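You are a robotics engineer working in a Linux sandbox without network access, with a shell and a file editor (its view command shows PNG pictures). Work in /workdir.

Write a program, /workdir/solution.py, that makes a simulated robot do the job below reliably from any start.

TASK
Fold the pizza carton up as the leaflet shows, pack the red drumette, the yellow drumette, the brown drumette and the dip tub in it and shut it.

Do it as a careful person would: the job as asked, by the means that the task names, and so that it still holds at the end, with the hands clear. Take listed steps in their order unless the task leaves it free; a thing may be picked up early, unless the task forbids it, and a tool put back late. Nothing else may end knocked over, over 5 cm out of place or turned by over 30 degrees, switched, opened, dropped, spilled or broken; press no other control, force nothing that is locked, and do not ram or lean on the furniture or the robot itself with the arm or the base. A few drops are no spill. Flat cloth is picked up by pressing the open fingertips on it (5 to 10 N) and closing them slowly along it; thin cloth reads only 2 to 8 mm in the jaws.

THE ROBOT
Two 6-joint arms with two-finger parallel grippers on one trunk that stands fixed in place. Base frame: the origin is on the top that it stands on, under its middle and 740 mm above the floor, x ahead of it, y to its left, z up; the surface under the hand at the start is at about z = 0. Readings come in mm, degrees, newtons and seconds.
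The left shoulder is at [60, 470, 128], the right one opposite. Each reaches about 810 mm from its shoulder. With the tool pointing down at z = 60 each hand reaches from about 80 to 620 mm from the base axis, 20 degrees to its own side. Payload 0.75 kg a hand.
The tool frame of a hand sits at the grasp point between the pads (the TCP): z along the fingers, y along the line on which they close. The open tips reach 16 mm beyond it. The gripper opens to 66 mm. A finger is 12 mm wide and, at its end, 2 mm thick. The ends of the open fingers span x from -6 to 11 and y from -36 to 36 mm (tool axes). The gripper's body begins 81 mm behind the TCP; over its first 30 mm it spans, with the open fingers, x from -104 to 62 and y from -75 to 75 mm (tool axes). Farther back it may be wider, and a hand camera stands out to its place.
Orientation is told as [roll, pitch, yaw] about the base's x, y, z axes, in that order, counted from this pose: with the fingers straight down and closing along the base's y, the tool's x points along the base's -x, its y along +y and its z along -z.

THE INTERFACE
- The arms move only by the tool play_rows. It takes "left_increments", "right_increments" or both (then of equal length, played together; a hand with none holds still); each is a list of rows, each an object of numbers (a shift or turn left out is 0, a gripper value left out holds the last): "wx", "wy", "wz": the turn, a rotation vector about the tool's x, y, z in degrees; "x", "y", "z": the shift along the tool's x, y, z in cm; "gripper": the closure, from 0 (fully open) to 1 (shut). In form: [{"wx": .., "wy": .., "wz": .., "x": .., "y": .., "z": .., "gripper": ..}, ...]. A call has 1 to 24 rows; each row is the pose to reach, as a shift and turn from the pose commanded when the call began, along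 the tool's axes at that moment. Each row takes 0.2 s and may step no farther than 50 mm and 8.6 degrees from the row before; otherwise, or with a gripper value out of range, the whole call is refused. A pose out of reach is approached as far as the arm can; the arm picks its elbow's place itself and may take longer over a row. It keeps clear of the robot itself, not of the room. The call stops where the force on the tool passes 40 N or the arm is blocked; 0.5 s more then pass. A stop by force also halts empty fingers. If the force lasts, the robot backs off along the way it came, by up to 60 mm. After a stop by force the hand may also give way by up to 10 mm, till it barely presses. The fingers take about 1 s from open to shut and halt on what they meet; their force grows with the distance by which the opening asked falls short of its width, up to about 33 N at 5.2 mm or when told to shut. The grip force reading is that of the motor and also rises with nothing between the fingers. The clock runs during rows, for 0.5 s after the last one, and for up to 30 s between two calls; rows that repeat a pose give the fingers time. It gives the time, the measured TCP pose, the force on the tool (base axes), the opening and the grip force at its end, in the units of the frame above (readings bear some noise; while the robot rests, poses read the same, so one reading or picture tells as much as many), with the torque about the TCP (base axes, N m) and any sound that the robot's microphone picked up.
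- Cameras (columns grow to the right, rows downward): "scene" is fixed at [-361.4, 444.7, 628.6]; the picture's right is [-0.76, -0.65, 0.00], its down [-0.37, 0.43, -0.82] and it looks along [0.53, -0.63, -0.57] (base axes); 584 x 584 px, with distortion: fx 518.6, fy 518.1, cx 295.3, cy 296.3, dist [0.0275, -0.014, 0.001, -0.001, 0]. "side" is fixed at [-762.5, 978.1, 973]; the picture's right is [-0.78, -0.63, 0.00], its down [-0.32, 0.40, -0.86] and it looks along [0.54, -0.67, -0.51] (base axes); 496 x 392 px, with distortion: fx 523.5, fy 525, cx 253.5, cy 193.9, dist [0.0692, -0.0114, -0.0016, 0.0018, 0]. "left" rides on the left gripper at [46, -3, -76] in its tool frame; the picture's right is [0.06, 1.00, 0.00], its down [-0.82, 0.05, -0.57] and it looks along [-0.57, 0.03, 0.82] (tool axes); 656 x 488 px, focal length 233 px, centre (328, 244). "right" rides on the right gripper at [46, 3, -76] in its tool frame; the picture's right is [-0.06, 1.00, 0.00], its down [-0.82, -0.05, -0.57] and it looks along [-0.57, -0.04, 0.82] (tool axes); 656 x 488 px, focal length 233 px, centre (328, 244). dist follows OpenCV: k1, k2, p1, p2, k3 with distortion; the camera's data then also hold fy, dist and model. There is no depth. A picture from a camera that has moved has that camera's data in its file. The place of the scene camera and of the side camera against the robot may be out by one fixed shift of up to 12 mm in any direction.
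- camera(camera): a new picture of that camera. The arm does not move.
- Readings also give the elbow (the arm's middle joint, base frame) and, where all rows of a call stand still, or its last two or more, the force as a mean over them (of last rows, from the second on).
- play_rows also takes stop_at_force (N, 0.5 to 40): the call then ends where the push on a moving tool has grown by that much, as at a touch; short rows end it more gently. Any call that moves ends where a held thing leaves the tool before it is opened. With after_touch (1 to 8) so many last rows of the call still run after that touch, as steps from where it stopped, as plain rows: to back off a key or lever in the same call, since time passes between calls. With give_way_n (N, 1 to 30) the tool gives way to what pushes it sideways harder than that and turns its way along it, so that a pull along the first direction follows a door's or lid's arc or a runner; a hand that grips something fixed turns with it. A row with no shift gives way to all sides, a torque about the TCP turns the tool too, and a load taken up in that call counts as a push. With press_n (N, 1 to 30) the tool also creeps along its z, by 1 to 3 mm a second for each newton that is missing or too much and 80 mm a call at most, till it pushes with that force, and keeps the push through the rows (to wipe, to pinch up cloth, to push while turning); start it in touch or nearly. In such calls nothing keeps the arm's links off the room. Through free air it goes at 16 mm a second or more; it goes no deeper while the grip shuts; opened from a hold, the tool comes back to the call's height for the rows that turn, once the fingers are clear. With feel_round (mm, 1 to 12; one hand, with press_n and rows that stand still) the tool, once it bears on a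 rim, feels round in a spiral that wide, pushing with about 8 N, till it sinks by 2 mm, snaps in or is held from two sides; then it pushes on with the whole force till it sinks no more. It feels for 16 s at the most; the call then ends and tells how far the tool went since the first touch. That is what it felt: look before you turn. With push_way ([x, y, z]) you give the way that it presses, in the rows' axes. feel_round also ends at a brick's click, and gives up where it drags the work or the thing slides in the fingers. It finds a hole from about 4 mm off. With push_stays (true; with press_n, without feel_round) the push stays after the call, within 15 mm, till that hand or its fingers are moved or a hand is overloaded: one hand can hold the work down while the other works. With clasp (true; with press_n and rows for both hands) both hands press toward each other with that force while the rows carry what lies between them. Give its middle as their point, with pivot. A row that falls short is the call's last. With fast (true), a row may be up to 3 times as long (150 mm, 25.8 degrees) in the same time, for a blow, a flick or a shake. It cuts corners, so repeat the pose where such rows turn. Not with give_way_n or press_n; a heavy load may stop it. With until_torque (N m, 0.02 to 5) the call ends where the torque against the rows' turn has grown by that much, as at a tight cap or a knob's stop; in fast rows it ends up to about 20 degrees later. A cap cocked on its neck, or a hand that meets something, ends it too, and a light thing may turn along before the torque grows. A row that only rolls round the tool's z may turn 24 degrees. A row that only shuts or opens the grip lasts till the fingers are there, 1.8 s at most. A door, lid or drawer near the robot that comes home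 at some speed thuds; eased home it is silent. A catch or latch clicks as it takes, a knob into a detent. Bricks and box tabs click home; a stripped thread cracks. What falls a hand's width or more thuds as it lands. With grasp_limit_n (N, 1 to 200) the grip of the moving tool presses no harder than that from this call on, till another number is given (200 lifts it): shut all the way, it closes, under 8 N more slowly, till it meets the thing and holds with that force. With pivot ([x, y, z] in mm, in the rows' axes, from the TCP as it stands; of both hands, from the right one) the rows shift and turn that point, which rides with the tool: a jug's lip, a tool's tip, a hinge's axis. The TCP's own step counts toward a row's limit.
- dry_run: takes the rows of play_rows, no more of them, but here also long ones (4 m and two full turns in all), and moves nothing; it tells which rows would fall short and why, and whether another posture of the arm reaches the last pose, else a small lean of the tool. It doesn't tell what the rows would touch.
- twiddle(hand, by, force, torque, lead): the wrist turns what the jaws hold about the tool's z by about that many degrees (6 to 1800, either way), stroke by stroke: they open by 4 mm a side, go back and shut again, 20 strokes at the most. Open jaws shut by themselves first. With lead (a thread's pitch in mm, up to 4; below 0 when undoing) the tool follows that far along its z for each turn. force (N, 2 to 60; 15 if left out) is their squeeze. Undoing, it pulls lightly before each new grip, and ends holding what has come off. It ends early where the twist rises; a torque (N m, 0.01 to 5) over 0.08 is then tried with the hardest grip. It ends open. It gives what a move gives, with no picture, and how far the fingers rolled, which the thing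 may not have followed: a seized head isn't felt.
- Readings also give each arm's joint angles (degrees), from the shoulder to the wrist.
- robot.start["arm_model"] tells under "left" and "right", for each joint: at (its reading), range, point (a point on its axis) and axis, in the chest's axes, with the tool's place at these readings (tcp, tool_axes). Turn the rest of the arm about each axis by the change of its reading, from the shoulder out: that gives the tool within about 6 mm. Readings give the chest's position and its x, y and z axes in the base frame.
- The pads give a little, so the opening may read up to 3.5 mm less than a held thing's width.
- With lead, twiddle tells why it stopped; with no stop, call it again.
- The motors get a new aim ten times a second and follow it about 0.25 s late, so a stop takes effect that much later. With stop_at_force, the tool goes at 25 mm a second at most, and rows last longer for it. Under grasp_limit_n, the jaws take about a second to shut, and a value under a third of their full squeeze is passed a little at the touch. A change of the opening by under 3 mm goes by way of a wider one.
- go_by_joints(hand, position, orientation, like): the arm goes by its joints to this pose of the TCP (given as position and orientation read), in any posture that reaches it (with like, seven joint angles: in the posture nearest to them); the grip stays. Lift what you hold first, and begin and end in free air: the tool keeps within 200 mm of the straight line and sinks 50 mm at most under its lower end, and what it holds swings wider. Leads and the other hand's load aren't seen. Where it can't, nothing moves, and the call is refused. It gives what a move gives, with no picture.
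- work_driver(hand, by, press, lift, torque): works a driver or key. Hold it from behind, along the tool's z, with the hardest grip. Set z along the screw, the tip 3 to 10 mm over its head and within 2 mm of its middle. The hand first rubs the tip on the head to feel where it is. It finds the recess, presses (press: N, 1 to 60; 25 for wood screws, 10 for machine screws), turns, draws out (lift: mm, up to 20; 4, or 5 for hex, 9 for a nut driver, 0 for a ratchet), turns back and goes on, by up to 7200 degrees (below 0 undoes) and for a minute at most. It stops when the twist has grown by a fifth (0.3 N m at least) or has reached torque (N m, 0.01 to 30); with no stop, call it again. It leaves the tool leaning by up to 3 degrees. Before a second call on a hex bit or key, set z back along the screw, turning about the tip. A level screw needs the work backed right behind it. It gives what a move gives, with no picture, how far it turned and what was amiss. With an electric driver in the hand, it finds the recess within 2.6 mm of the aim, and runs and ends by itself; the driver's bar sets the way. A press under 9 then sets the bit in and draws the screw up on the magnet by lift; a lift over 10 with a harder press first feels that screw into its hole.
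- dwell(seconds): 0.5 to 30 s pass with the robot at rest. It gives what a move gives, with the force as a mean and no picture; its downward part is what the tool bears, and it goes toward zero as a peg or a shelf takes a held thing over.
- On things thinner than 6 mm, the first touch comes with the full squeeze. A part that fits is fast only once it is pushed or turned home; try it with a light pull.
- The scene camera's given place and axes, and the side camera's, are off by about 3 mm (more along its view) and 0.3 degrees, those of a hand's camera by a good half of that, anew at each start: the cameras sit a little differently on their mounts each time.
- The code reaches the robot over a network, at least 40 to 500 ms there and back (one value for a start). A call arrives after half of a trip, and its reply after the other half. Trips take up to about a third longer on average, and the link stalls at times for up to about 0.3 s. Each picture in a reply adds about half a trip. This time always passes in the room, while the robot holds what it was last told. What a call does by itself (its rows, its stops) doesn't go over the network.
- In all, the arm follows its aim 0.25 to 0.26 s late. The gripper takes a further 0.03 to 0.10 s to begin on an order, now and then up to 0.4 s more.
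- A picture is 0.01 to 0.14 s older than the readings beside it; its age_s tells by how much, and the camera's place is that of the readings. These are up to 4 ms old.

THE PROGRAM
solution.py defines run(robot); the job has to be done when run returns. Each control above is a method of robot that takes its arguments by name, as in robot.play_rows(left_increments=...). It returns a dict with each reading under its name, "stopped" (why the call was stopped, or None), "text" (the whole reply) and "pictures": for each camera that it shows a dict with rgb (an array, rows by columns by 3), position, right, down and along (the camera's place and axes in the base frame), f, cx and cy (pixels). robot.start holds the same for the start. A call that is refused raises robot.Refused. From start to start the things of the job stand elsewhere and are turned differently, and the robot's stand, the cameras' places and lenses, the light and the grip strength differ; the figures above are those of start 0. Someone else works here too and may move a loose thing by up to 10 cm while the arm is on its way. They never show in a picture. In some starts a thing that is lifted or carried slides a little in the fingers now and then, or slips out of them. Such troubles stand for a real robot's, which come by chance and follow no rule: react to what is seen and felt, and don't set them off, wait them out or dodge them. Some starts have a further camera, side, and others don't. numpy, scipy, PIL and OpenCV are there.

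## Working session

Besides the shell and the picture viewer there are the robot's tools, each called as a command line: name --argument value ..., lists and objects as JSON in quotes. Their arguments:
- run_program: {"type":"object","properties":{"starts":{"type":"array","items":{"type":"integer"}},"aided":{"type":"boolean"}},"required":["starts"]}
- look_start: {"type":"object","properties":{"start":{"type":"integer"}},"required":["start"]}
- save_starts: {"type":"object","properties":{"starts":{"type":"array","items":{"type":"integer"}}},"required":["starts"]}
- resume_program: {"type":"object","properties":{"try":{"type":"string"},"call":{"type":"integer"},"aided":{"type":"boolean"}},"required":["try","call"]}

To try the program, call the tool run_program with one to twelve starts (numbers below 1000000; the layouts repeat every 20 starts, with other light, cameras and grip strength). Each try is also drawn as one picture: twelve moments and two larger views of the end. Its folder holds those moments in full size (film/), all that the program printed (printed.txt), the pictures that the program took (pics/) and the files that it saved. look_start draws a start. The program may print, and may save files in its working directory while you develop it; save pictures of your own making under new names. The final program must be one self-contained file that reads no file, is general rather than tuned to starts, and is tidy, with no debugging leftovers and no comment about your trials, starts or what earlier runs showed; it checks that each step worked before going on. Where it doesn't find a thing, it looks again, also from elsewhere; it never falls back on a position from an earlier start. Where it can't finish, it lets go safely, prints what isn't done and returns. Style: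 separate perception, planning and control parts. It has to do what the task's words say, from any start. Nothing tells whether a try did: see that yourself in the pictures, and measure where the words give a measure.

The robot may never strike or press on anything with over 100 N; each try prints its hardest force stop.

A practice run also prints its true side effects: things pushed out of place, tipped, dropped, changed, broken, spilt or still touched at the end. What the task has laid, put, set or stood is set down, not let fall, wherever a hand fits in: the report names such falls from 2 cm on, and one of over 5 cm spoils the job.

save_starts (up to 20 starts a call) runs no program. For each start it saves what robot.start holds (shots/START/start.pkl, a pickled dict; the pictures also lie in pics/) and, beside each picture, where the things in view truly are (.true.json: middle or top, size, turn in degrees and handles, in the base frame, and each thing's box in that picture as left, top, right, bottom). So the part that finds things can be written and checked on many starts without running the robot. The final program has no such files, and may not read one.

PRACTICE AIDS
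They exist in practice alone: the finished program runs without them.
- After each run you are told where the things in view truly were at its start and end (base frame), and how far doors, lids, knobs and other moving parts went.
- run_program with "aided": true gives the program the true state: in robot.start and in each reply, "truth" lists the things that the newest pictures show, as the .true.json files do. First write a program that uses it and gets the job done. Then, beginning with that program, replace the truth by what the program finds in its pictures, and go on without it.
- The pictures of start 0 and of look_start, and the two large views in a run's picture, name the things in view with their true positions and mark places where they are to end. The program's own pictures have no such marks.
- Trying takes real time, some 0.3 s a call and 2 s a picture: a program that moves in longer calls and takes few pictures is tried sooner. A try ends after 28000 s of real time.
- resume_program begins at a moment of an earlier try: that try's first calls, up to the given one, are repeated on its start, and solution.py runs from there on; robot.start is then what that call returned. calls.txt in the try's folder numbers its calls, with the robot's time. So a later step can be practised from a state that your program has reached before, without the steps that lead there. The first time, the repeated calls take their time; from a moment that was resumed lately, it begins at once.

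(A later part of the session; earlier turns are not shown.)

```bash
cd /workdir && cat p/d_room.py p/e_plan.py
```

```text
# ======================================================================================
# Planning: room for the carton and the arms
# ======================================================================================
# A solid is a function of x, y and z that gives the distance from it.


def upright(outside, top):
    def gap(x, y, z):
        out, above = outside(x, y), z - top
        return np.hypot(np.maximum(out, 0), np.maximum(above, 0)) + np.minimum(np.maximum(out, above), 0)
    return gap


def post(middle, radius, top):
    return upright(lambda x, y: np.hypot(x - middle[0], y - middle[1]) - radius, top)


def block(place, size):
    def outside(x, y):
        x, y = x - place[0], y - place[1]
        along = np.abs(x * cos(place[2]) + y * sin(place[2])) - size[0] / 2
        across = np.abs(y * cos(place[2]) - x * sin(place[2])) - size[1] / 2
        return np.hypot(np.maximum(along, 0), np.maximum(across, 0)) + np.minimum(np.maximum(along, across), 0)
    return upright(outside, size[2])


def easel(place, size):
    """A block whose face slopes back, along its y, from its foot to its top."""
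    box, frame = block(place, size), flat_pose(place)
    normal = frame[:3, :3] @ [0, -size[2], size[1]] / np.hypot(size[1], size[2])
    foot = apply(frame, [0, -size[1] / 2, 0])
    return lambda x, y, z: np.maximum(box(x, y, z), normal[0] * x + normal[1] * y + normal[2] * z - normal @ foot)


def place_of(frame):
    return np.array([*frame[:2, 3], atan2(frame[1, 0], frame[0, 0])])


def dish_solid(dish):
    """The dish, as high as the drumettes in it."""
    return block(place_of(dish), (125, 200, 34))


TRUNK = [post((0, 0), 52, 45), post((0, 0), 36, 100), post((0, 0), 20, 900)]
ARM_FEET = [solid for at in SHOULDER.values()
            for solid in (post(at, 108, 75), post(at, 62, 170), block((-50, at[1], 0), (190, 204, 75)))]
TABLE_EDGE = -45.0
AT_EASE = {"joint": 12.0, "reach": 22.0, "gap": 16.0, "apart": 28.0}


def ball_gap(a, b, in_step=False):
    """Least gap between two rows of sets of balls: between any two sets, or between those that go together."""
    (middles_a, radii_a), (middles_b, radii_b) = a, b
    if in_step:
        return min(ball_gap((one, radii_a), (other, radii_b)) for one, other in zip(middles_a, middles_b))
    apart = cdist(middles_a.reshape(-1, 3), middles_b.reshape(-1, 3)).reshape(-1, len(radii_a), middles_b.size // 3)
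    return ((apart.min(0) - radii_a[:, None]).min(0).reshape(-1, len(radii_b)) - radii_b).min()


class Room:
    """The things on the table that the carton and the arms have to keep clear of, as tables of distances."""

    LOW, CELL, CELLS = np.array([-400, -820, 0]), 5.0, np.array([261, 321, 66])

    def __init__(self):
        self.things, self._joined = {}, {}
        self.set("robot", *TRUNK, *ARM_FEET)
        self.things["robot"][:2] = 99  # flat card slides under the robot's feet

    def set(self, name, *solids):
        """Puts a thing into the room; without solids, takes it out."""
        x, y, z = (low + self.CELL * np.arange(count) for low, count in zip(self.LOW, self.CELLS))
        table = np.full((len(z), len(x), len(y)), 99, np.int8)
        for solid in solids:
            table = np.minimum(table, np.rint(np.clip(solid(x[:, None], y, z[:, None, None]), -99, 99)).astype(np.int8))
        self.things[name], self._joined = table, {}

    def _table(self, but):
        if but not in self._joined:
            self._joined[but] = np.min([table for name, table in self.things.items() if name not in but], 0)
        return self._joined[but]

    def _cells(self, points):
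        x, y, z = np.moveaxis(np.clip(np.rint((points - self.LOW) / self.CELL).astype(int), 0, self.CELLS - 1), -1, 0)
        return z, x, y

    def gap(self, points, but=()):
        return self._table(but)[self._cells(points)].astype(float)

    def carton_gap(self, places, points, but=()):
        return self.gap(apply(flat_pose(places), points), but).min(-1)

    def lattice_gaps(self, lattice, points, but=()):
        """The same for all places of a lattice (x, y, yaw) whose steps are three cells."""
        windows = sliding_window_view(self._table(but), [3 * count - 2 for count in lattice.shape[:2]], (1, 2))[..., ::3, ::3]
        return np.stack([windows[self._cells(apply(corner, points))].min(0) for corner in flat_pose(lattice[0, 0])], -1).ravel()

    def ease(self, hand, tools, but=()):
        """1 where an arm takes a row of poses with room to spare; under 0 where it can't."""
        ease = np.full(len(tools), -1.0)
        wrists = tools[..., :3, 3] - HAND_LENGTH * tools[..., :3, 2]
        spare = UPPER_ARM + FOREARM - 4 - norm(wrists - SHOULDER[hand], axis=-1).max(-1)
        some = np.nonzero(spare > 0)[0]
        q = joints_for(hand, tools[some])
        free = np.minimum(joint_margin(q).min(-1) / AT_EASE["joint"], np.minimum(spare[some] / AT_EASE["reach"], 1.0))
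        able = (free > 0) & (np.abs(np.diff(q, axis=-2)).max((-1, -2), initial=0) < 120)
        some = some[able]
        middles, radii = arm_balls(hand, tools[some], q[able])
        gaps = (self.gap(middles, but) - radii).min((-1, -2), initial=99)
        over_table = middles[..., :2, 0].min((-1, -2), initial=99) - TABLE_EDGE
        ease[some] = np.minimum(free[able], np.minimum(gaps, over_table) / AT_EASE["gap"])
        return ease

    def route(self, hand, start, goal, balls, but=()):
        """Joint angles that lead an arm from start to goal, clear of everything and of these balls."""
        def least_gap(qs):
            middles, radii = arm_balls(hand, np.array([tool_pose(hand, q) for q in qs]), qs)
            free = np.minimum(self.gap(middles, but), middles[..., 2]) - radii
            return min(free.min(), ball_gap((middles, radii), balls))

        def gap(route):
            corners = [start, *route]
            return least_gap(np.vstack([np.linspace(a, b, int(np.abs(b - a)[:3].max() / 2 + np.abs(b - a)[3:].max() / 6) + 2)
                                        for a, b in zip(corners, corners[1:])]))

        def raised(q, height):
            for back in (0, 40, 90):
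                tool = tool_pose(hand, q)
                home = (SHOULDER[hand] - tool[:3, 3]) * [1, 1, 0]
                higher = joints_for(hand, shifted(tool, height * Z + back * home / norm(home)))
                if joint_margin(higher) > 4:
                    return higher
            return q + [0, -height / 8, 0, 0, 0, 0]

        wanted = min(25.0, least_gap(np.array([start, goal])) - 4)
        routes = [[goal]] + [[raised(start, height), raised(goal, height), goal] for height in (50, 110, 190)]
        for height in (60, 150):
            a, b = raised(start, height), raised(goal, height)
            for tucked in ([-10, 75, 60], [-35, 85, 90]):
                a2, b2 = (np.r_[q[0], tucked[:2], 0, tucked[2], q[5]] for q in (a, b))
                routes += [[a, (a2 + b2) / 2, b, goal], [a, a2, b2, b, goal]]
        found = []
        for route in routes:
            found.append(gap(route))
            if found[-1] >= wanted:
                return route
        if max(found) > min(5.0, wanted - 4):
            return routes[int(np.argmax(found))]
        raise Trouble(f"no free way for the {hand} hand")


# ======================================================================================
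# Planning: where the carton has to stand for each step, and which hand does what
# ======================================================================================

LEAST_EASE = 0.3
LATTICE = np.stack(np.meshgrid(np.arange(15.0, 481, 15), np.arange(-400.0, 331, 15), np.arange(0.0, 360, 5), indexing="ij"), -1)
PLACES = LATTICE.reshape(-1, 3)
HOPELESS = 3000.0


class Option(NamedTuple):
    """A way for one hand to do a step: its telling tool poses as a function of the carton's poses."""
    hand: str
    tools: Callable
    how: object = None
    cost: float = 0.0
    gripper: np.ndarray = None  # the balls' middles in the carton's frame, if they are fixed in it


def fixed_to_carton(hand, tools, how=None, cost=0.0):
    tools = np.array(tools)
    return Option(hand, lambda cartons: cartons[..., None, :, :] @ tools, how, cost, apply(tools, GRIPPER_BALLS[:, :3]))


def leaning_home(hand, tips, yaw, lean, how=None, cost=0.0):
    """Fingertips at points of the carton, the tool turned and leaning with respect to the way to its shoulder."""
    def tools(cartons):
        points = apply(cartons, tips)
        way = SHOULDER[hand] - points.mean(-2)
        heading = atan2(way[..., 1], way[..., 0])
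        rot = pointing(heading + 180 + yaw, lean, heading)[..., None, :, :]
        return pose(points - rot @ FINGERTIP, rot)
    return Option(hand, tools, how, cost + lean)


class Need:
    """What a step needs: room for the carton's points, one of the options and, if there are helpers, one that fits
    with it. If they are in step, the two hands take their poses together, one by one."""

    def __init__(self, points, options, helpers=None, fits=lambda option, helper: True, in_step=False):
        def crowding(option, helper):
            if option.hand == helper.hand or not fits(option, helper):
                return np.inf
            if option.gripper is None or helper.gripper is None:
                return 0.0
            radii = GRIPPER_BALLS[:, 3]
            return self.price(ball_gap((option.gripper, radii), (helper.gripper, radii), in_step) / AT_EASE["apart"])

        self.points, self.options, self.helpers, self.in_step = points, options, helpers, in_step
        self.crowding = np.array([[crowding(option, helper) for helper in helpers] if helpers else [0.0] for option in options])

    @staticmethod
    def price(ease):
        return np.where(ease >= LEAST_EASE, 250 * (1 - np.minimum(ease, 1)), np.inf)


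class Stage(NamedTuple):
    """A part of the job: what it needs, as a function of the panels' angles, and the angles that it leaves."""
    name: str
    need: Callable
    leaves: dict


class Plan(NamedTuple):
    way: np.ndarray  # the carton's places, from where it is to where the step is done
    option: Option
    helper: Option
    ease: float


def place_number(place):
    return int(norm(np.c_[PLACES[:, :2] - place[:2], 3 * wrap(PLACES[:, 2] - place[2])], axis=1).argmin())


def shape_after(stages):
    return {**dict.fromkeys(PANELS, 0.0), **{panel: angle for stage in stages for panel, angle in stage.leaves.items()}}


def option_balls(carton, hand, tools):
    return arm_balls(hand, tools(carton), joints_for(hand, tools(carton)))


class Planner:
    """Looks ahead over all stages, in a lattice of places. Things that can be put aside don't count there: the tub,
    and the dish as long as the carton is being folded, if that is asked for."""

    def __init__(self, room, groups, without_dish=False):
        self.room, self.groups, self.without_dish = room, groups, without_dish
        number = np.arange(len(PLACES)).reshape(LATTICE.shape[:3])
        self.links = np.hstack([[number[:-1].ravel(), number[1:].ravel()], [number[:, :-1].ravel(), number[:, 1:].ravel()],
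                                [number.ravel(), np.roll(number, 1, 2).ravel()]])
        self.forget()

    def forget(self):
        self._outlooks, self._prices = {}, {}

    def _absent(self, done):
        return (TUB, "dish") if self.without_dish and not shape_after(done)["back wall"] else (TUB,)

    def _prices_at(self, need, places, but):
        """(numbers of the places that might do, ease and price of each option and each helper there)."""
        def rate(options):
            cartons = flat_pose(places[usable])
            ease = np.array([self.room.ease(option.hand, option.tools(cartons), but) for option in options])
            return ease, np.array([[option.cost] for option in options]) + need.price(ease)

        usable = np.arange(len(places))
        ease, price = rate(need.options)
        usable = np.nonzero(np.isfinite(price).any(0))[0]
        alone = np.ones((1, len(usable))), np.zeros((1, len(usable)))
        return usable, ease[:, usable], price[:, usable], *(rate(need.helpers) if need.helpers else alone)

    def best(self, need, places, costs, but=()):
        """(cost, place's number, option, helper, ease) of the cheapest way to meet a need at one of these places."""
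        found = (np.inf,)
        if not need.options or need.helpers == []:
            return found
        usable, ease, price, helper_ease, helper_price = self._prices_at(need, places, but)
        room = self.room.carton_gap(places[usable], need.points, but) / AT_EASE["gap"]
        prices = price[:, None] + helper_price + need.price(room) + costs[usable]
        hopes = prices + need.crowding[..., None]
        for n in np.argsort(hopes.min((0, 1))):
            balls = functools.cache(functools.partial(option_balls, flat_pose(places[usable[n]])))
            for i, j in sorted(map(tuple, np.argwhere(hopes[..., n] < found[0])), key=lambda pair: hopes[(*pair, n)])[:40]:
                if hopes[i, j, n] < found[0]:
                    option, helper = need.options[i], need.helpers[j] if need.helpers else None
                    apart = ball_gap(balls(*option[:2]), balls(*helper[:2]), need.in_step) / AT_EASE["apart"] if helper else 1
                    if prices[i, j, n] + need.price(apart) < found[0]:
                        found = (prices[i, j, n] + need.price(apart), usable[n], option, helper,
                                 min(ease[i, n], helper_ease[j, n], room[n], apart))
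        return found

    def _spread(self, costs, gaps, least=6):
        """For each place, the least sum of a place's cost and the way from there; and the place before it on that way."""
        toll = np.where(gaps >= least, 4.5 * (1 + np.clip(20.0 - gaps, 0, 30) / 5), np.inf)[self.links].max(0)
        free, sources = np.isfinite(toll), np.nonzero(np.isfinite(costs))[0]
        ends = np.hstack([self.links[:, free], [np.full(len(sources), len(PLACES)), sources]])
        graph = sparse.coo_matrix((np.r_[toll[free], costs[sources] + 1], tuple(ends)), (len(PLACES) + 1,) * 2)
        sums, before = csgraph.dijkstra(graph, directed=False, indices=len(PLACES), return_predecessors=True)
        return sums[:-1], before[:-1]

    def _stage_costs(self, stage, done):
        """For each place, the cost of doing a stage there, and all the rest. The arms are tried at a sample of places."""
        need, absent = stage.need(shape_after(done)), self._absent(done)
        room = need.price(self.room.lattice_gaps(LATTICE, need.points, absent) / AT_EASE["gap"])
        prices = self._prices.setdefault(stage.name, np.full(len(PLACES), np.nan))
        some = np.nonzero(np.isfinite(room) & np.isnan(prices) & (PLACES @ [1, 2, 3] // 15 % 3 == 0))[0]
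        prices[some] = np.inf
        for batch in np.array_split(some, len(some) // 2000 + 1) if need.options and need.helpers != [] else []:
            usable, _, price, _, helper_price = self._prices_at(need, PLACES[batch], absent)
            prices[batch[usable]] = (price[:, None] + helper_price + need.crowding[..., None]).min((0, 1))
        return np.fmin(room + prices, HOPELESS) + self.outlook([*done, stage])

    def pending(self, done):
        """The stages that may come next."""
        names = {stage.name for stage in done}
        return next(filter(None, ([stage for stage in group if stage.name not in names] for group in self.groups)), [])

    def _choices(self, done):
        key = frozenset(stage.name for stage in done)
        if key not in self._outlooks:
            gaps = self.room.lattice_gaps(LATTICE, carton_points(shape_after(done)), self._absent(done))
            self._outlooks[key] = [(stage, *self._spread(self._stage_costs(stage, done), gaps)) for stage in self.pending(done)]
        return self._outlooks[key]

    def outlook(self, done):
        """For each place, the cost of the rest of the job from there."""
        return np.min([costs for _, costs, _ in self._choices(done)] or [np.zeros(len(PLACES))], 0)

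    def next_stage(self, done, place):
        """The stage that is best done next, and the lattice's way to where it is done."""
        way = [place_number(place)]
        stage, _, before = min(self._choices(done), key=lambda choice: choice[1][way[0]])
        while before[way[-1]] < len(PLACES):
            way.append(before[way[-1]])
        return stage, PLACES[way]

    def cost(self, done, place):
        return self.outlook(done)[place_number(place)]

    def swept(self, done, place, count=99):
        """Points (x, y) over which the carton is expected to pass in the next stages."""
        done, points = list(done), [apply(flat_pose(place), carton_points(shape_after(done)))]
        while self.pending(done) and len(points) <= count:
            stage, way = self.next_stage(done, place)
            points.append(apply(flat_pose(way[::-1][::2]), carton_points(shape_after(done))).reshape(-1, 3))
            done, place = [*done, stage], way[-1]
        return np.vstack(points)[:, :2]

    def plan(self, need, place, points, outlook, but=()):
        """Where and how a step is best done, in view of what comes after it; None if nowhere."""
        here = place_number(place)
        near = norm(np.c_[PLACES[:, :2] - PLACES[here, :2], 3 * wrap(PLACES[:, 2] - PLACES[here, 2])], axis=1) < 16
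        gaps = self.room.lattice_gaps(LATTICE, points, but)
        ways, before = self._spread(np.where(np.arange(len(PLACES)) == here, 0, np.inf), gaps, min(6, gaps[here] - 2))
        costs = ways + outlook + 110
        found = self.best(need, place[None], outlook[near].min(keepdims=True), but)
        found = found[0], None, *found[2:]
        order = np.nonzero((costs < found[0]) & (self.room.lattice_gaps(LATTICE, need.points, but) >= LEAST_EASE * AT_EASE["gap"]))[0]
        order = order[np.argsort(costs[order])]
        for batch in np.array_split(order, len(order) // 500 + 1):
            if not len(batch) or found[0] < costs[batch[0]] + 60:
                break
            better = self.best(need, PLACES[batch], costs[batch], but)
            if better[0] < found[0]:
                found = better[0], batch[better[1]], *better[2:]
        if found[0] == np.inf:
            return None
        numbers = [] if found[1] is None else [found[1]]
        while numbers and before[numbers[0]] not in (here, len(PLACES)):
            numbers.insert(0, before[numbers[0]])
        way = np.vstack([place, PLACES[numbers]])
        way[:, 2] = np.unwrap(way[:, 2], period=360)
        return Plan(way, *found[2:])

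    def leg(self, way, points, holds):
        """The longest straight move along a way that one of the holds can make: (places, hold)."""
        least = min(8.0, self.room.carton_gap(way, points).min() - 3)
        for end in way[:0:-1]:
            places = np.linspace(way[0], end, int(norm((end - way[0]) * [1, 1, 3]) / 12) + 2)
            if self.room.carton_gap(places, points).min() >= least:
                eases = [self.room.ease(hold.hand, hold.tools(flat_pose(places)).reshape(1, -1, 4, 4))[0] for hold in holds]
                prices = Need.price(np.array(eases)) + [hold.cost for hold in holds]
                if prices.min() < np.inf:
                    return places, holds[prices.argmin()]
        raise Trouble("no hand can move the carton")
```

```bash
cd /workdir && cat p/f_moves.py
```

```text
# ======================================================================================
# Planning: the hands' moves for each stage, in the carton's frame
# ======================================================================================

SIDES = ("right side", "left side")
FRONT = ("front wall", "wall top", "inner wall")
TUB = "dip tub"
BERTHS = {"red drumette": (-47, -23, 90), "yellow drumette": (0, -23, -90), "brown drumette": (47, -23, 90), TUB: (24, 47, 90)}
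CARRY_HEIGHT = 72.0
BACK_SWING = 104.0
DISH_FLOOR = 4.0


class Step(NamedTuple):
    """A pose, an opening and a downward push to go to; what is None stays as it is."""
    pose: np.ndarray = None
    opening: float = None
    push: float = None
    speed: float = 25.0  # mm a row
    spin: float = 6.0  # degrees a row


def crease_frame(name, angles, along=0.0):
    """On a panel's crease, at the underside of its parent: x across the crease, z to the inside."""
    return panel_frames(angles)[PANELS[name]["parent"]] @ PANELS[name]["crease"] @ pose(along * Y)


def astride(frame, flip, angle, depth, sway=0.0):
    """Fingers on both sides of a panel at this angle, their tips so far from its crease."""
    panel = frame @ pose(CARD / 2 * Z, turn(-Y, angle - 90))
    return panel @ with_tip_at(depth * Z, turn(X, sway) @ pointing(90 * flip))


def between_tips(tip, other, flip, way):
    """Tool pose with the two fingertips at these points, pointing as nearly as it can this way."""
    y = flip * (tip - other) / norm(tip - other)
    x = np.cross(y, way) / norm(np.cross(y, way))
    return with_tip_at((tip + other) / 2, np.c_[x, y, np.cross(x, y)])


class Pinch(NamedTuple):
    """A hand across a crease: one fingertip on the card inside it, one at the panel's edge."""
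    frame: np.ndarray
    flip: int

    def inner(self, roll, opening, x, z=CARD):
        return self.frame @ with_tip_at([x, 0, z], turn(-Y, roll) @ pointing(90 * self.flip), self.flip * opening / 2)

    def outer(self, roll, opening, x, z=0.0):
        return self.inner(roll, -opening, x, z)


def clear_of_carton(options, *shapes):
    """The options with which the gripper's body stays off the carton, as it is folded in these shapes."""
    radii, card = GRIPPER_BALLS[FINGER_BALLS:, 3], cKDTree(carton_points(*shapes))
    return [option for option in options if (card.query(option.gripper[:, FINGER_BALLS:])[0] - radii).min() > 3]


def rests(angles, spots, leans):
    """Ways to rest the fingertips on flat card, at any of these spots."""
    return clear_of_carton([fixed_to_carton(hand, [with_tip_at((*spot, z), pointing(yaw, *lean)) for z in (CARD + 75, CARD)], "rest", lean[0])
                            for hand in HANDS for spot in spots for yaw in (0, 90, 180, 270) for lean in leans(yaw)], angles)


def holds(angles, upright=False, later=None):
    """A standing wall is a handle; till there is one, the blank is slid with the fingertips."""
    walls = {name: 0.0 for name in SIDES if angles[name] > 55}
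    if angles["inner wall"] > 80:
        walls["front wall"] = 3.3  # it is folded double
    if not walls:
        return rests(angles, [(0, 0), (-40, -40), (40, -40), (-40, 40), (40, 40), (0, 190), (-45, -130), (45, -130)],
                     lambda yaw: [(0, 0), (25, yaw), (25, yaw + 180)])
    found = []
    for (name, inward), flip, along, sway in itertools.product(walls.items(), (1, -1), (0, -45, 45), (0, -20, 20, -40, 40)):
        if abs(along - 0.7 * sway) <= 60:  # else the fingers would lean into a corner
            frame = crease_frame(name, angles, along) @ pose(-inward * X)
            tools = [astride(frame, flip, angle, depth, sway) for angle in [min(angles[name] + 8, 90)] + [91] * upright for depth in (76, 24)]
            found += [fixed_to_carton(hand, tools, name, abs(sway) + abs(along) / 3) for hand in HANDS]
    return clear_of_carton(found, angles, later or angles)


def held_need(angles, options, later=None, upright=False, **more):
    """One hand works while the other holds a wall."""
    later = {**angles, **(later or {})}
    return Need(carton_points(angles, later), options, holds(angles, upright, later), **more)


def pinch_need(name, angles):
    """Room to raise a panel; the blank drifts inward on the way."""
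    width, drift = PANEL_WIDTH[name], 10 + max(0.0, 40 - angles[name]) / 2
    alongs = {"side": (20, -20, 50, -50), "wing": (0, -25, 25), "flap": (0, -45, 45)}[name.split()[-1]]
    options = []
    for hand, flip, along in itertools.product(HANDS, (1, -1), alongs):
        frame = crease_frame(name, angles, along)
        pinch = Pinch(frame, flip)
        tools = [pinch.outer(-5, 66, width + 8, 70), pinch.outer(-5, 66, width + 8), pinch.inner(45, 45, -15)]
        if name != "flap":
            tools.append(astride(frame, flip, 142, 14))
        if "wing" in name:
            tools.append(pinch.inner(45, 22, -40))
        options.append(fixed_to_carton(hand, tools, (flip, along), abs(along) / 3))
    points = carton_points(*({**angles, name: angle} for angle in (angles[name], 45, 90, 135)))
    return Need(np.vstack([points, points - drift * crease_frame(name, angles)[:3, 0]]), clear_of_carton(options, angles))


def ear_arc(name, angles):
    """Fingertip points that sweep an ear in. They follow the ear with its side a little short of upright."""
    side = name.split()[0] + " side"
    crease = PANELS[name]["crease"]
    touched = (crease[:3, 3] + 43 * crease[:3, 0]) * [132 / 116, 1, 0]

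    def tip(angle, off):
        return apply(panel_frames({side: max(77, angles[side]), name: angle})[name], touched - off * Z) - 20 * Z

    first, top = max(0.0, angles[name] - 5), 178 if "back" in name else 150
    arc = [tip(first, 30 - first / 10)] + [tip(angle, 8) for angle in np.linspace(first, top, 11)]
    back = [tip(top - 30, 8), tip(top - 60, 8), tip(top - 85, 14)]
    return np.array([arc[0] + 55 * Z, *arc, *back, back[-1] + 55 * Z])


def ear_need(name, angles):
    tips = ear_arc(name, angles)[[0, 1, 5, 8, 12, 16]]
    return held_need(angles, [leaning_home(hand, tips, yaw, lean, (yaw, lean))
                              for hand in HANDS for yaw in (-90, -45, 0, 45, 90) for lean in (0, 20)])


def front_point(wall, bend, far, off):
    """The point so far along the inner wall and so far off its outer face. The wall top's crease gives first."""
    top = min(bend - min(bend / 2, 12), 88)
    return apply(panel_frames({"front wall": wall, "wall top": top, "inner wall": bend - top})["inner wall"], [0, -141.2 - far, -off])


def front_lift(flip, along, steepest):
    """Tool poses with which one finger gets under the front's edge, swings the front wall up and creases the wall top."""
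    def under(wall, bend=0.0, off=0.0):
        slope = np.clip(0.8 * wall + 0.25 * bend + 12, 52, steepest)
        _, y, z = front_point(wall, bend, 34, off + 12 * max(0.0, sin(slope - 6 - wall - bend)))
        return pinch.outer(slope - 90, 60, -86.5 - y, max(4.0, z))

    pinch = Pinch(crease_frame("front wall", {}, along), flip)
    ready = pinch.outer(-38, 60, 116, 4)
    return np.array([shifted(ready, 50 * Z), ready, *(under(wall, min(wall / 2, 14)) for wall in range(0, 91, 10)),
                     *(under(93, bend) for bend in (35, 55, 72, 86)), under(88, 60), under(65, 42), under(46, 36, 22)])


def lift_need(angles):
    options = [fixed_to_carton(hand, front_lift(*how)[[0, 1, 2, 6, 11, 15, 18]], how, abs(how[1]) / 3)
               for hand in HANDS for how in itertools.product((1, -1), (0, -42, 42), (58, 90))]
    return held_need(angles, options, {"front wall": 45}, upright=True)


def front_roll(angles, flip, sign):
    """Steps with which one finger rolls the inner wall over. The other first pushes the nearer side upright, so that
    its ear sinks under the wall top, and then goes round to back the front wall."""
    def step(wall, bend, far, off, lean, other=None):
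        tip = front_point(wall, bend, far, off) + 62 * sign * X
        other = tip + [57 * sign, 3, -27] if other is None else np.array(other) * [sign, 1, 1]
        return Step(between_tips(tip, other, flip, turn(X, lean) @ -Z), norm(tip - other), speed=7)

    wall, bend = angles["front wall"], angles["wall top"] + angles["inner wall"]
    touch = step(wall, bend, 18, 6, np.clip(70 - 0.6 * (wall + bend), 14, 38))
    return [touch._replace(pose=shifted(touch.pose, [0, -30, 50]), speed=25),
            touch._replace(pose=shifted(touch.pose, [0, -24, 0]), speed=15), touch,
            step(65, bend + 10, 16, 3, 14), step(78, 56, 16, 2, 6), step(89, 68, 18, 1, 0),
            step(89, 70, 19, 1, 0, (92, -62, 38)), step(90, 85, 24, 0, 0, (92, -60, 37)), step(90, 103, 27, 0, 0, (92, -60, 34)),
            step(90, 120, 28, 2, 0, (94, -62, 30)), step(90, 122, 28, 2, 0, (103, -82, 30)), step(90, 123, 28, 1, 0, (95, -100, 30)),
            step(90, 125, 28, 1, 0, (77, -99, 30)), step(90, 135, 33, 1, 0, (63, -93, 26)), step(90, 144, 38, 1, 0, (62, -91, 20)),
            step(90, 152, 42, 1, 0, (62, -91, 15)), step(90, 160, 44, 1, 0, (62, -92, 12))]


def front_grip(flip, sign, depth):
    return astride(crease_frame("front wall", {}, 62 * sign) @ pose(-1.5 * X), flip, 100 if depth < 20 else 90, depth)


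def roll_need(angles):
    def tools(flip, sign):
        steps = front_roll(angles, flip, sign)
        return [steps[i].pose for i in (0, 1, 4, 6, 9, 11, 16)] + [front_grip(flip, sign, depth) for depth in (8, 70)]

    options = [fixed_to_carton(hand, tools(flip, sign), (flip, sign)) for hand in HANDS for flip in (1, -1) for sign in (1, -1)]
    return held_need(angles, options, upright=True, fits=lambda option, hold: hold.how == SIDES[option.how[1] > 0])


def press_need(angles):
    return Need(carton_points(angles), [
        fixed_to_carton(hand, [with_tip_at((x, -83, z), turn(Y, sway) @ pointing(yaw)) for z in (90, 51)], cost=abs(x) + abs(sway))
        for hand in HANDS for x in (0, -30, 30) for yaw in (90, -90) for sway in (0, -20, 20)])


def back_lift(angles, flip, along):
    """Tool poses with which one finger gets under the flap and swings the lid up by it."""
    pinch, flap = Pinch(crease_frame("back wall", {}, along), flip), angles["flap"]

    def under(swing, off=0.0):
        slope, lid = np.clip(0.5 * swing + 50, 52, 100), max(min(swing / 4, 10), swing - 91)
        shape = {"back wall": swing - lid, "lid": lid, "flap": flap + min(swing, 6)}
        off += 18 * max(0.0, sin(slope - 6 - swing - flap))
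        _, y, z = apply(panel_frames(shape)["flap"], [0, 316, -off])
        return pinch.outer(slope - 90, 56, y - 86.5, max(4.0, z))

    ready, rest = shifted(under(0), 24 * Y), springs_back_to(90) + springs_back_to(BACK_SWING - 90)
    return np.array([shifted(ready, 50 * Z), ready, *map(under, np.linspace(0, BACK_SWING, 15)),
                     *map(under, np.linspace(BACK_SWING, rest, 7)[1:]), under(rest - 4, 25)])


def back_need(angles):
    options = [fixed_to_carton(hand, back_lift(angles, flip, along)[[0, 1, 2, 6, 10, 13, 16]], (flip, along), abs(along) / 3)
               for hand in HANDS for flip in (1, -1) for along in (0, -50, 50)]
    shapes = [{**angles, "back wall": wall, "lid": lid} for wall, lid in ((0, 0), (25, 0), (55, 0), (90, BACK_SWING - 90))]
    pins = rests(shapes[-1], [(0, 10), (-40, 10), (40, 10)], lambda yaw: [(20, -90), (25, -45), (25, -135), (30, -10), (30, -170)])
    return Need(carton_points(*shapes), options, pins)


def grips(name):
    """(tool pose in the thing's frame, cost): across the thick end of a drumette, or across the tub."""
    tip = (0, 0, 13) if name == TUB else (-17, 0, 6)
    return [(with_tip_at(tip, turn(Y, sway) @ pointing(yaw)), abs(sway)) for yaw in (0, 180) for sway in (0, -18, 18, -32, 32)]


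def picks(room, name, thing, card=np.empty((0, 3))):
    """The ways to pick a thing up, clear of these points of the carton: (hand, turn about the thing, grip, cost)."""
    found = []
    for hand, spun, (grip, cost) in itertools.product(HANDS, range(0, 360, 30) if name == TUB else [0], grips(name)):
        tool = thing @ pose(rot=turn(Z, spun)) @ grip
        ease = room.ease(hand, np.array([[shifted(tool, CARRY_HEIGHT * Z), tool]]), (name, "dish"))[0]
        gap = (cdist(card, apply(tool, GRIPPER_BALLS[:, :3])) - GRIPPER_BALLS[:, 3]).min(initial=99)
        found.append((hand, spun, grip, cost + Need.price(min(ease, gap / AT_EASE["gap"]))))
    return sorted((pick for pick in found if pick[3] < np.inf), key=lambda pick: pick[3])


def pack_need(name, ways_to_pick, angles):
    x, y, yaw = BERTHS[name]
    best = {}
    for (hand, spun, grip, cost), about in itertools.product(ways_to_pick[::-1], (0, 180)):
        tool = pose((x, y, CARD), turn(Z, yaw + about)) @ grip
        best[hand, about, grip.tobytes()] = fixed_to_carton(hand, [shifted(tool, CARRY_HEIGHT * Z), tool], (spun, grip), cost + about / 10)
    points = carton_points(angles)
    elbow_room = points[np.abs(points[:, 1]) < 90] * [1.2, 1.2, 1]
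    return Need(np.vstack([points, elbow_room]), clear_of_carton(best.values(), angles))


def tub_move(room, tub, card, swept):
    """(way to pick it, tool pose where it is put): takes the tub far from where the carton will pass."""
    spots = np.array(list(itertools.product(range(0, 561, 25), range(-550, 601, 25), [0])), float)
    free = np.minimum(cKDTree(swept).query(spots[:, :2])[0], 1.5 * room.gap(spots + 20 * Z, (TUB,)))
    costs = 0.05 * norm(spots - tub[:3, 3], axis=1) - np.minimum(free, 130)
    spots, costs = spots[free > 50], costs[free > 50]
    found, seen = (np.inf,), set()
    for hand, spun, grip, cost in picks(room, TUB, tub, card):
        if (hand, grip.tobytes()) not in seen and len(spots):
            seen.add((hand, grip.tobytes()))
            for about in range(0, 360, 30):
                tools = pose(spots, turn(Z, about)) @ grip
                ease = room.ease(hand, np.stack([pose(CARRY_HEIGHT * Z) @ tools, tools], 1), (TUB,))
                prices = costs + (cost + Need.price(ease)) / 4
                if prices.min() < found[0]:
                    found = prices.min(), (hand, spun, grip), tools[prices.argmin()]
    return found[1:]


def dish_drags(room, dish, shifts):
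    """For each shift of the dish: (cost, hand, fingertips' pose in its frame), with the tips between the drumettes."""
    found = [(np.inf, None, None)] * len(shifts)
    for hand, y, yaw, lean in itertools.product(HANDS, (-31, 31), (90, -90), (0, -20, 20)):
        above, down = (with_tip_at((0, y, DISH_FLOOR + z), pointing(yaw, lean)) for z in (75, 0))
        tools = pose(shifts[:, None] * np.array([0, 0, 0.5, 1, 1])[:, None]) @ dish @ np.array([above, down, down, down, above])
        costs = abs(lean) + Need.price(room.ease(hand, tools, ("dish",)))
        found = [min(old, (cost, hand, down), key=lambda drag: drag[0]) for old, cost in zip(found, costs)]
    return found


def dish_points():
    return np.array(list(itertools.product(np.linspace(-62, 62, 6), np.linspace(-100, 100, 9), [12])))


def dish_shift(room, dish, card, swept):
    """The shift that takes the dish, in a straight line, far from where the carton will pass."""
    shifts = np.array(list(itertools.product(range(-200, 401, 25), range(-100, 501, 25), [0])), float)
    passed = apply(dish, dish_points()) + shifts[:, None, None] * np.linspace(0.1, 1, 10)[:, None, None]
    gaps = np.minimum(room.gap(passed, ("dish",)), cKDTree(card[:, :2]).query(passed[..., :2])[0]).min((1, 2))
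    able = (gaps > 12) & (passed[:, -1, :, 0].min(1) > TABLE_EDGE + 20)
    free = cKDTree(swept).query(passed[able, -1, :, :2])[0].min(1)
    costs = 0.05 * norm(shifts[able], axis=1) - np.minimum(free, 110) + [drag[0] / 4 for drag in dish_drags(room, dish, shifts[able])]
    return shifts[able][costs.argmin()] if np.isfinite(costs).any() else None


def flap_point(wall, lid, flap, x, off):
    """A point off the flap's outer face, two thirds of the way to its edge."""
    return apply(panel_frames({"back wall": wall, "lid": lid, "flap": flap})["flap"], [x, 322, -off])


def lid_swing(angles, x, yaw, lean, towards):
    """Steps with which the rear hand swings the lid over by its flap, and later stands behind the back wall."""
    def step(tip, share=1.0, speed=16):
        return Step(with_tip_at(tip, pointing(yaw, lean * share, towards)), speed=speed)

    wall, lid, flap = (angles[name] for name in ("back wall", "lid", "flap"))
    shapes = [*np.linspace((wall, lid), (90, min(lid + 14, 48)), 6), *np.linspace((90, min(lid + 14, 48)), (90, 62), 5)[1:]]
    ready = flap_point(wall, lid, flap, -1.3 * x, 28)
    swing = [step(ready + 50 * Z, 0), step(ready, 0)]
    swing += [step(flap_point(*shape, flap + 6, -1.3 * x, 4), share) for shape, share in zip(shapes, np.linspace(0, 1, 10))]
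    back = [step((-1.3 * x, -55, 155)), step((0, 70, 110)), step((x, 108, 75)), step((x, 106, 30), speed=12), step((x, 93, 30), speed=4)]
    return swing, back


def flap_tuck(angles, x, flip, sway):
    """Steps with which the front hand rests on the front wall, takes the lid over, pokes the flap in behind the
    inner wall, and presses the lid down with its other finger."""
    def step(tip, lean, opening, speed):
        rot = turn(Y, sway) @ turn(X, lean) @ pointing(90 - 90 * flip)
        return Step(with_tip_at(tip, rot, -flip * opening / 2), opening, speed=speed)

    flap = angles["flap"]
    rest = [step((x, -85, z), 40, 3, speed) for z, speed in ((95, 25), (59, 12), (51, 3))]
    take = [step((x, -122, 72), 38, 10, 14), step((x, -130, 125), 34, 25, 14), step(flap_point(90, 62, flap, x, 22), 30, 46, 14),
            step(flap_point(90, 64, flap + 9, x, 1), 30, 46, 5)]
    tuck = [step(flap_point(90, lid, angle, x, 1), 30, 46, 4) for lid, angle in ((65, 72), (67, 86), (69, 100), (72, 110), (76, 110), (79, 106))]
    press = [step((x, y, z), lean, 40, 4) for y, z, lean in ((-79, 55, 24), (-84, 57, 12), (-86, 59, -4))]
    return rest, take, tuck, press


def shut_need(angles):
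    options, helpers = [], []
    for x in (-40, 40):
        for yaw, leaning in itertools.product((0, 90, 180, 270), ((18, 90), (25, 90 + x), (25, 90 + 2 * x))):
            swing, back = lid_swing(angles, x, yaw, *leaning)
            steps = swing[0], swing[1], swing[7], swing[-1], swing[-1], back[-1], back[-1]
            options += [fixed_to_carton(hand, [step.pose for step in steps], (x, yaw, *leaning), leaning[0]) for hand in HANDS]
        for flip, sway in itertools.product((1, -1), (0, -22, 22)):
            rest, take, tuck, press = flap_tuck(angles, x, flip, sway)
            steps = rest[0], rest[2], rest[2], rest[2], take[2], tuck[3], press[-1]
            helpers += [fixed_to_carton(hand, [step.pose for step in steps], (x, flip, sway), abs(sway)) for hand in HANDS]
    shapes = [angles] + [{**angles, "back wall": wall, "lid": lid} for wall, lid in ((60, 10), (90, 15), (90, 60))]
    return Need(carton_points(*shapes), options, helpers, lambda option, helper: option.how[0] == helper.how[0], in_step=True)


def leaflet_stages(ways_to_pick):
    """The job's stages in the leaflet's order; within a group the order is free."""
    def panels(names, need, angle):
        return [Stage(name, functools.partial(need, name), {name: angle}) for name in names]

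    def packing(name):
        return [Stage(name, lambda angles: pack_need(name, ways_to_pick(name), angles), {})]

    front_ears = ("right front ear", "left front ear")
    return [panels(SIDES, pinch_need, 70), panels(front_ears, ear_need, 72),
            [Stage("front wall", lift_need, {"front wall": 46, "wall top": 33})],
            [Stage("inner wall", roll_need, dict.fromkeys((*FRONT, *SIDES, *front_ears), 90))], [Stage("tabs", press_need, {})],
            panels(("right back ear", "left back ear"), ear_need, 88),
            panels(("right wing", "left wing"), pinch_need, 96) + panels(["flap"], pinch_need, 45),
            [Stage("back wall", back_need, {"back wall": 30})], *map(packing, BERTHS),
            [Stage("lid", shut_need, {"back wall": 88, "lid": 90, "flap": 88})]]
```

```bash
cd /workdir && cat p/m_arms.py p/o_job.py
```

```text
# ======================================================================================
# Control: the arms
# ======================================================================================


def rows_between(a, b, speed, spin):
    """How many rows it takes from one pose to another."""
    way = max(norm(b[:3, 3] - a[:3, 3]) / speed, norm(rotvec(a[:3, :3].T @ b[:3, :3])) / spin)
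    return max(1, int(np.ceil(way - 1e-6)))


class Arm:
    """What an arm was last told."""

    def __init__(self, hand, reply):
        self.told = read_tool(reply, hand)
        self.q = joints_for(hand, self.told)
        self.way = np.zeros(6)
        self.opening = FULL_OPENING
        self.push = 0.0
        self.bearing = 0.0  # the finger that carries the push: -1, 1, or 0 for both
        self.anchored = False


class Arms:
    """Moves the tools along true poses: allows for the arms' errors, their sag, friction and give."""

    def __init__(self, robot, estimate):
        self.robot, self.estimate, self.reply = robot, estimate, robot.start
        self.arm = {hand: Arm(hand, robot.start) for hand in HANDS}
        self.clicks = 0

    def reading(self, hand, what):
        return self.reply[f"{hand}_{what}"]

    def joints(self, hand):
        return joints_for(hand, read_tool(self.reply, hand))

    def tool(self, hand):
        return self.estimate.tool(hand, self.joints(hand))

    def goal(self, hand):
        return self.estimate.tool(hand, self.arm[hand].q)

    def _command(self, hand, tool):
        """Rows count from the pose last commanded; a move by joints makes that pose a known one."""
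        angles = Rotation.from_matrix(tool[:3, :3] @ TOOL_DOWN).as_euler("xyz", degrees=True)
        self.reply = self.robot.go_by_joints(hand=hand, position=tool[:3, 3].tolist(), orientation=angles.tolist(),
                                             like=np.insert(joints_for(hand, tool), 2, 0.0).tolist())

    def anchor(self, hand):
        arm = self.arm[hand]
        arm.way = np.zeros(6)
        arm.told = tool_pose(hand, arm.q + joint_lag(hand, arm.q, arm.way))
        self._command(hand, arm.told)
        arm.anchored = True

    def _samples(self, hand, steps):
        """(tool pose, opening, push) for each row."""
        arm, rows = self.arm[hand], []
        last = (self.goal(hand), arm.opening, arm.push)
        for step in steps:
            goal = tuple(old if new is None else new for old, new in zip(last, step))
            count = max(rows_between(last[0], goal[0], step.speed, step.spin),
                        int(np.ceil(max((goal[2] - last[2]) / 6, (last[2] - goal[2]) / 12))))
            for share in np.arange(1, count + 1) / count:
                opening = last[1] + (goal[1] - last[1]) * share if last[1] > 0 and goal[1] > 0 else goal[1]
                rows.append((blend(last[0], goal[0], share), opening, last[2] + (goal[2] - last[2]) * share))
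            last = goal
        return rows

    def _aims(self, hand, samples):
        """(pose to command, opening) for each row, from what the arm was last told on."""
        arm = self.arm[hand]
        aims = [(arm.told, arm.opening)]
        for tool, opening, push in samples:
            q = self.estimate.joints(hand, tool)
            arm.way = np.clip(arm.way + (q - arm.q) / 0.15, -1, 1)
            width = opening if opening > 0 else self.reading(hand, "opening")
            give = joint_spring(hand, q, -push * Z, FINGERTIP + arm.bearing * width / 2 * Y)
            arm.told = tool_pose(hand, q + joint_lag(hand, q, arm.way) + give)
            arm.q, arm.opening, arm.push = q, opening, push
            aims.append((arm.told, opening))
        return aims

    @staticmethod
    def _rows(aims):
        rows = []
        for (_, before), (tool, opening) in zip(aims, aims[1:]):
            change = inv(aims[0][0]) @ tool
            row = dict(zip(("wx", "wy", "wz", "x", "y", "z"), np.r_[rotvec(change[:3, :3]), change[:3, 3] / 10].tolist()))
            if abs(opening - before) > 1e-6:
                row["gripper"] = float(np.clip(1 - opening / FULL_OPENING, 0, 1))
            rows.append(row)
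        return rows

    def move(self, paths, carrying=False, **options):
        """Plays {hand: steps} together."""
        samples = {hand: self._samples(hand, steps) for hand, steps in paths.items()}
        count = max(map(len, samples.values()))
        for hand, rows in samples.items():
            rows += rows[-1:] * (count - len(rows))
            if joint_margin(self.estimate.joints(hand, np.array([row[0] for row in rows]))).min() < 0.5:
                raise Trouble(f"the {hand} hand can't reach")
        aims = {hand: self._aims(hand, rows) for hand, rows in samples.items()}
        for i in range(count, 0, -1):
            parts = max(rows_between(rows[i - 1][0], rows[i][0], 48, 8.3) for rows in aims.values())
            for rows in aims.values():
                rows[i:i] = [(blend(rows[i - 1][0], rows[i][0], k / parts), rows[i][1]) for k in range(1, parts)]
        self._play(aims, carrying, options)

    def _play(self, aims, carrying, options):
        done, count = 0, len(next(iter(aims.values()))) - 1
        while done < count:
            rows = {f"{hand}_increments": self._rows(aims[hand][done:done + 25]) for hand in aims}
            self.reply = self.robot.play_rows(**rows, **options)
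            self.clicks += (self.reply.get("heard") or "").count("click")
            stopped = self.reply["stopped"]
            if not stopped:
                done += 24
            elif "left the tool" in stopped and not carrying:  # only card that came off the fingers
                done += int(re.search(r"row (\d+)", stopped).group(1))
                for hand in aims:
                    self._command(hand, aims[hand][done][0])
            else:
                for hand in aims:
                    arm = self.arm[hand]
                    arm.told, arm.q, arm.push, arm.anchored = read_tool(self.reply, hand), self.joints(hand), 0.0, False
                    arm.opening = max(self.reading(hand, "opening"), 0.1)
                raise Trouble(stopped)

    def fingertip(self, hand):
        """The tip that carries the push, in the tool's frame."""
        return FINGERTIP + self.arm[hand].bearing * self.reading(hand, "opening") / 2 * Y

    def land(self, hand, steps, level):
        """Ends these steps with a light touch on a surface at this height, and learns the arm's error from it."""
        for push in (5.0, 9.0, 13.0, 17.0, 21.0, 25.0):
            self.move({hand: steps + [Step(push=push), Step()]})
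            if self.reading(hand, "wrist_force")[2] > 5.5:
                return self.estimate.touch(hand, self.joints(hand), self.fingertip(hand), level)
            steps = []
        raise Trouble(f"the {hand} hand finds nothing to rest on")

    def push_for(self, hand, force):
        """The push to ask for next, so that the hand comes to press with this force."""
        return max(0.0, self.arm[hand].push + np.clip(0.6 * (force - self.reading(hand, "wrist_force")[2]), -9, 9))

    def bear(self, hand, force):
        """Presses down where the hand rests, with about this force."""
        for _ in range(6):
            if abs(self.reading(hand, "wrist_force")[2] - force) < 3:
                return
            self.move({hand: [Step(push=self.push_for(hand, force)), Step()]})

    def follow(self, hand, route, opening=None, carrying=False):
        """Goes through free air through these poses, straight in the joints' space."""
        if not self.arm[hand].anchored:
            self.anchor(hand)
        steps, last = [], self.arm[hand].q
        for q in (self.estimate.joints(hand, tool) for tool in route):
            for count in itertools.count(1):
                tools = [self.estimate.tool(hand, between) for between in np.linspace(last, q, count + 1)]
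                if all(rows_between(a, b, 38, 7.2) == 1 for a, b in zip(tools, tools[1:])):
                    break
            steps += [Step(tool, opening, speed=45, spin=8) for tool in tools[1:]]
            last = q
        self.move({hand: steps}, carrying)



# ======================================================================================
# The job
# ======================================================================================


class Job(Packer):
    """Takes the stages in turn, each till it is seen to be done."""

    def __init__(self, arms, eyes, room):
        super().__init__(arms, eyes, Planner(room, leaflet_stages(self.ways_to_pick)))
        self.done, self.dish_home = [], None

    def ways_to_pick(self, name):
        thing = self.eyes.things[name]
        return picks(self.room, name, thing, self.card()) or picks(self.room, name, thing)

    def is_packed(self, name):
        x, y, z = apply(inv(self.estimate.carton), self.eyes.things[name][:3, 3])
        return abs(x) < 70 and abs(y) < 62 and z < 20

    def method(self, name):
        """(skill, test of its success, most tries) for a stage."""
        def reaches(angle, panel=name):
            return lambda: self.angles[panel] > angle

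        if name in BERTHS:
            return self.pack, lambda: self.is_packed(name), 7
        if name.endswith("ear"):
            return self.fold_ear, reaches(82 if "back" in name else 58), 4
        return {"side": (self.raise_panel, reaches(57), 12), "wing": (self.raise_panel, reaches(86), 14),
                "flap": (self.raise_panel, reaches(37), 10), "front wall": (self.lift_front, reaches(25), 4),
                "inner wall": (self.roll_front, reaches(75), 4), "tabs": (self.press_front, lambda: self.arms.clicks > 1, 3),
                "back wall": (self.raise_back, reaches(15), 4), "lid": (self.shut, reaches(83), 4),
                }[name if "wall" in name else name.split()[-1]]

    def attempt(self, what, action):
        """Tells if an action ran its course. If it didn't, frees the hands and has a fresh look."""
        try:
            action()
            return True
        except Trouble as trouble:
            print(f"{what}: {trouble}")
        self.free_hands()
        self.eyes.expect(self.estimate.place, 20, 8)
        self.eyes.check("right")
        return False

    def persist(self, what, action, is_done, tries):
        """Repeats an action till it is seen to have worked."""
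        for _ in range(tries):
            if is_done():
                return
            self.attempt(what, action)
        if not is_done():
            raise Trouble(f"{what}: no success in {tries} tries")

    def dish_way(self):
        """The dish's poses from where it is to its own place."""
        dish = self.eyes.things["dish"]
        return [] if self.dish_home is None else pose(np.linspace(dish[:3, 3], self.dish_home, 8), dish[:3, :3])

    def keep_tub_clear(self):
        def swept(stages):
            return np.vstack([self.planner.swept(self.done, self.estimate.place, stages),
                              *(apply(dish, dish_points())[:, :2] for dish in self.dish_way())])

        for _ in range(6):
            if norm(swept(2) - self.eyes.things[TUB][:2, 3], axis=1).min() > 48:
                return
            if self.attempt("putting the tub aside", lambda: self.put_tub_aside(swept(99))):
                return

    def move_dish(self, goal):
        self.persist("moving the dish", lambda: self.drag_dish(goal), lambda: norm(self.eyes.things["dish"][:3, 3] - goal) < 20, 4)

    def make_room(self):
        """Where the dish leaves too little room for the folding, it is slid aside for that time."""
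        place, dish = self.estimate.place, self.eyes.things["dish"]
        if self.planner.cost([], place) > 650:
            roomier = Planner(self.room, self.planner.groups, without_dish=True)
            if roomier.cost([], place) < self.planner.cost([], place) - 250:
                self.planner = roomier
                self.keep_tub_clear()
                shift = dish_shift(self.room, dish, self.card(), roomier.swept([], place))
                if shift is not None:
                    self.dish_home = dish[:3, 3].copy()
                    self.move_dish(self.dish_home + shift)
                self.planner = Planner(self.room, self.planner.groups)

    def return_dish(self):
        """Takes the carton off the dish's way home, to where the rest can be done, and slides the dish back."""
        points, way = carton_points(self.angles), self.dish_way()
        self.room.set("dish", *map(dish_solid, way))
        in_the_way = self.room.lattice_gaps(LATTICE, points, tuple(set(self.room.things) - {"dish"})) < 25
        self.room.set("dish", dish_solid(way[-1]))
        self.planner.forget()
        outlook = self.planner.outlook(self.done) + 5 * HOPELESS * in_the_way
        self.room.set("dish", dish_solid(way[0]))
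        self.prepare(lambda angles: Need(points, holds(angles)), outlook)
        self.move_dish(self.dish_home)
        self.dish_home = None

    def run(self):
        while self.planner.pending(self.done):
            if self.angles["back wall"] < 15:
                self.keep_tub_clear()
            elif self.dish_home is not None:
                self.persist("returning the dish", self.return_dish, lambda: self.dish_home is None, 2)
            stage, _ = self.planner.next_stage(self.done, self.estimate.place)
            skill, is_done, tries = self.method(stage.name)
            outlook = self.planner.outlook([*self.done, stage])
            self.persist(stage.name, lambda: skill(stage.name, self.prepare(stage.need, outlook)), is_done, tries)
            self.done.append(stage)
```

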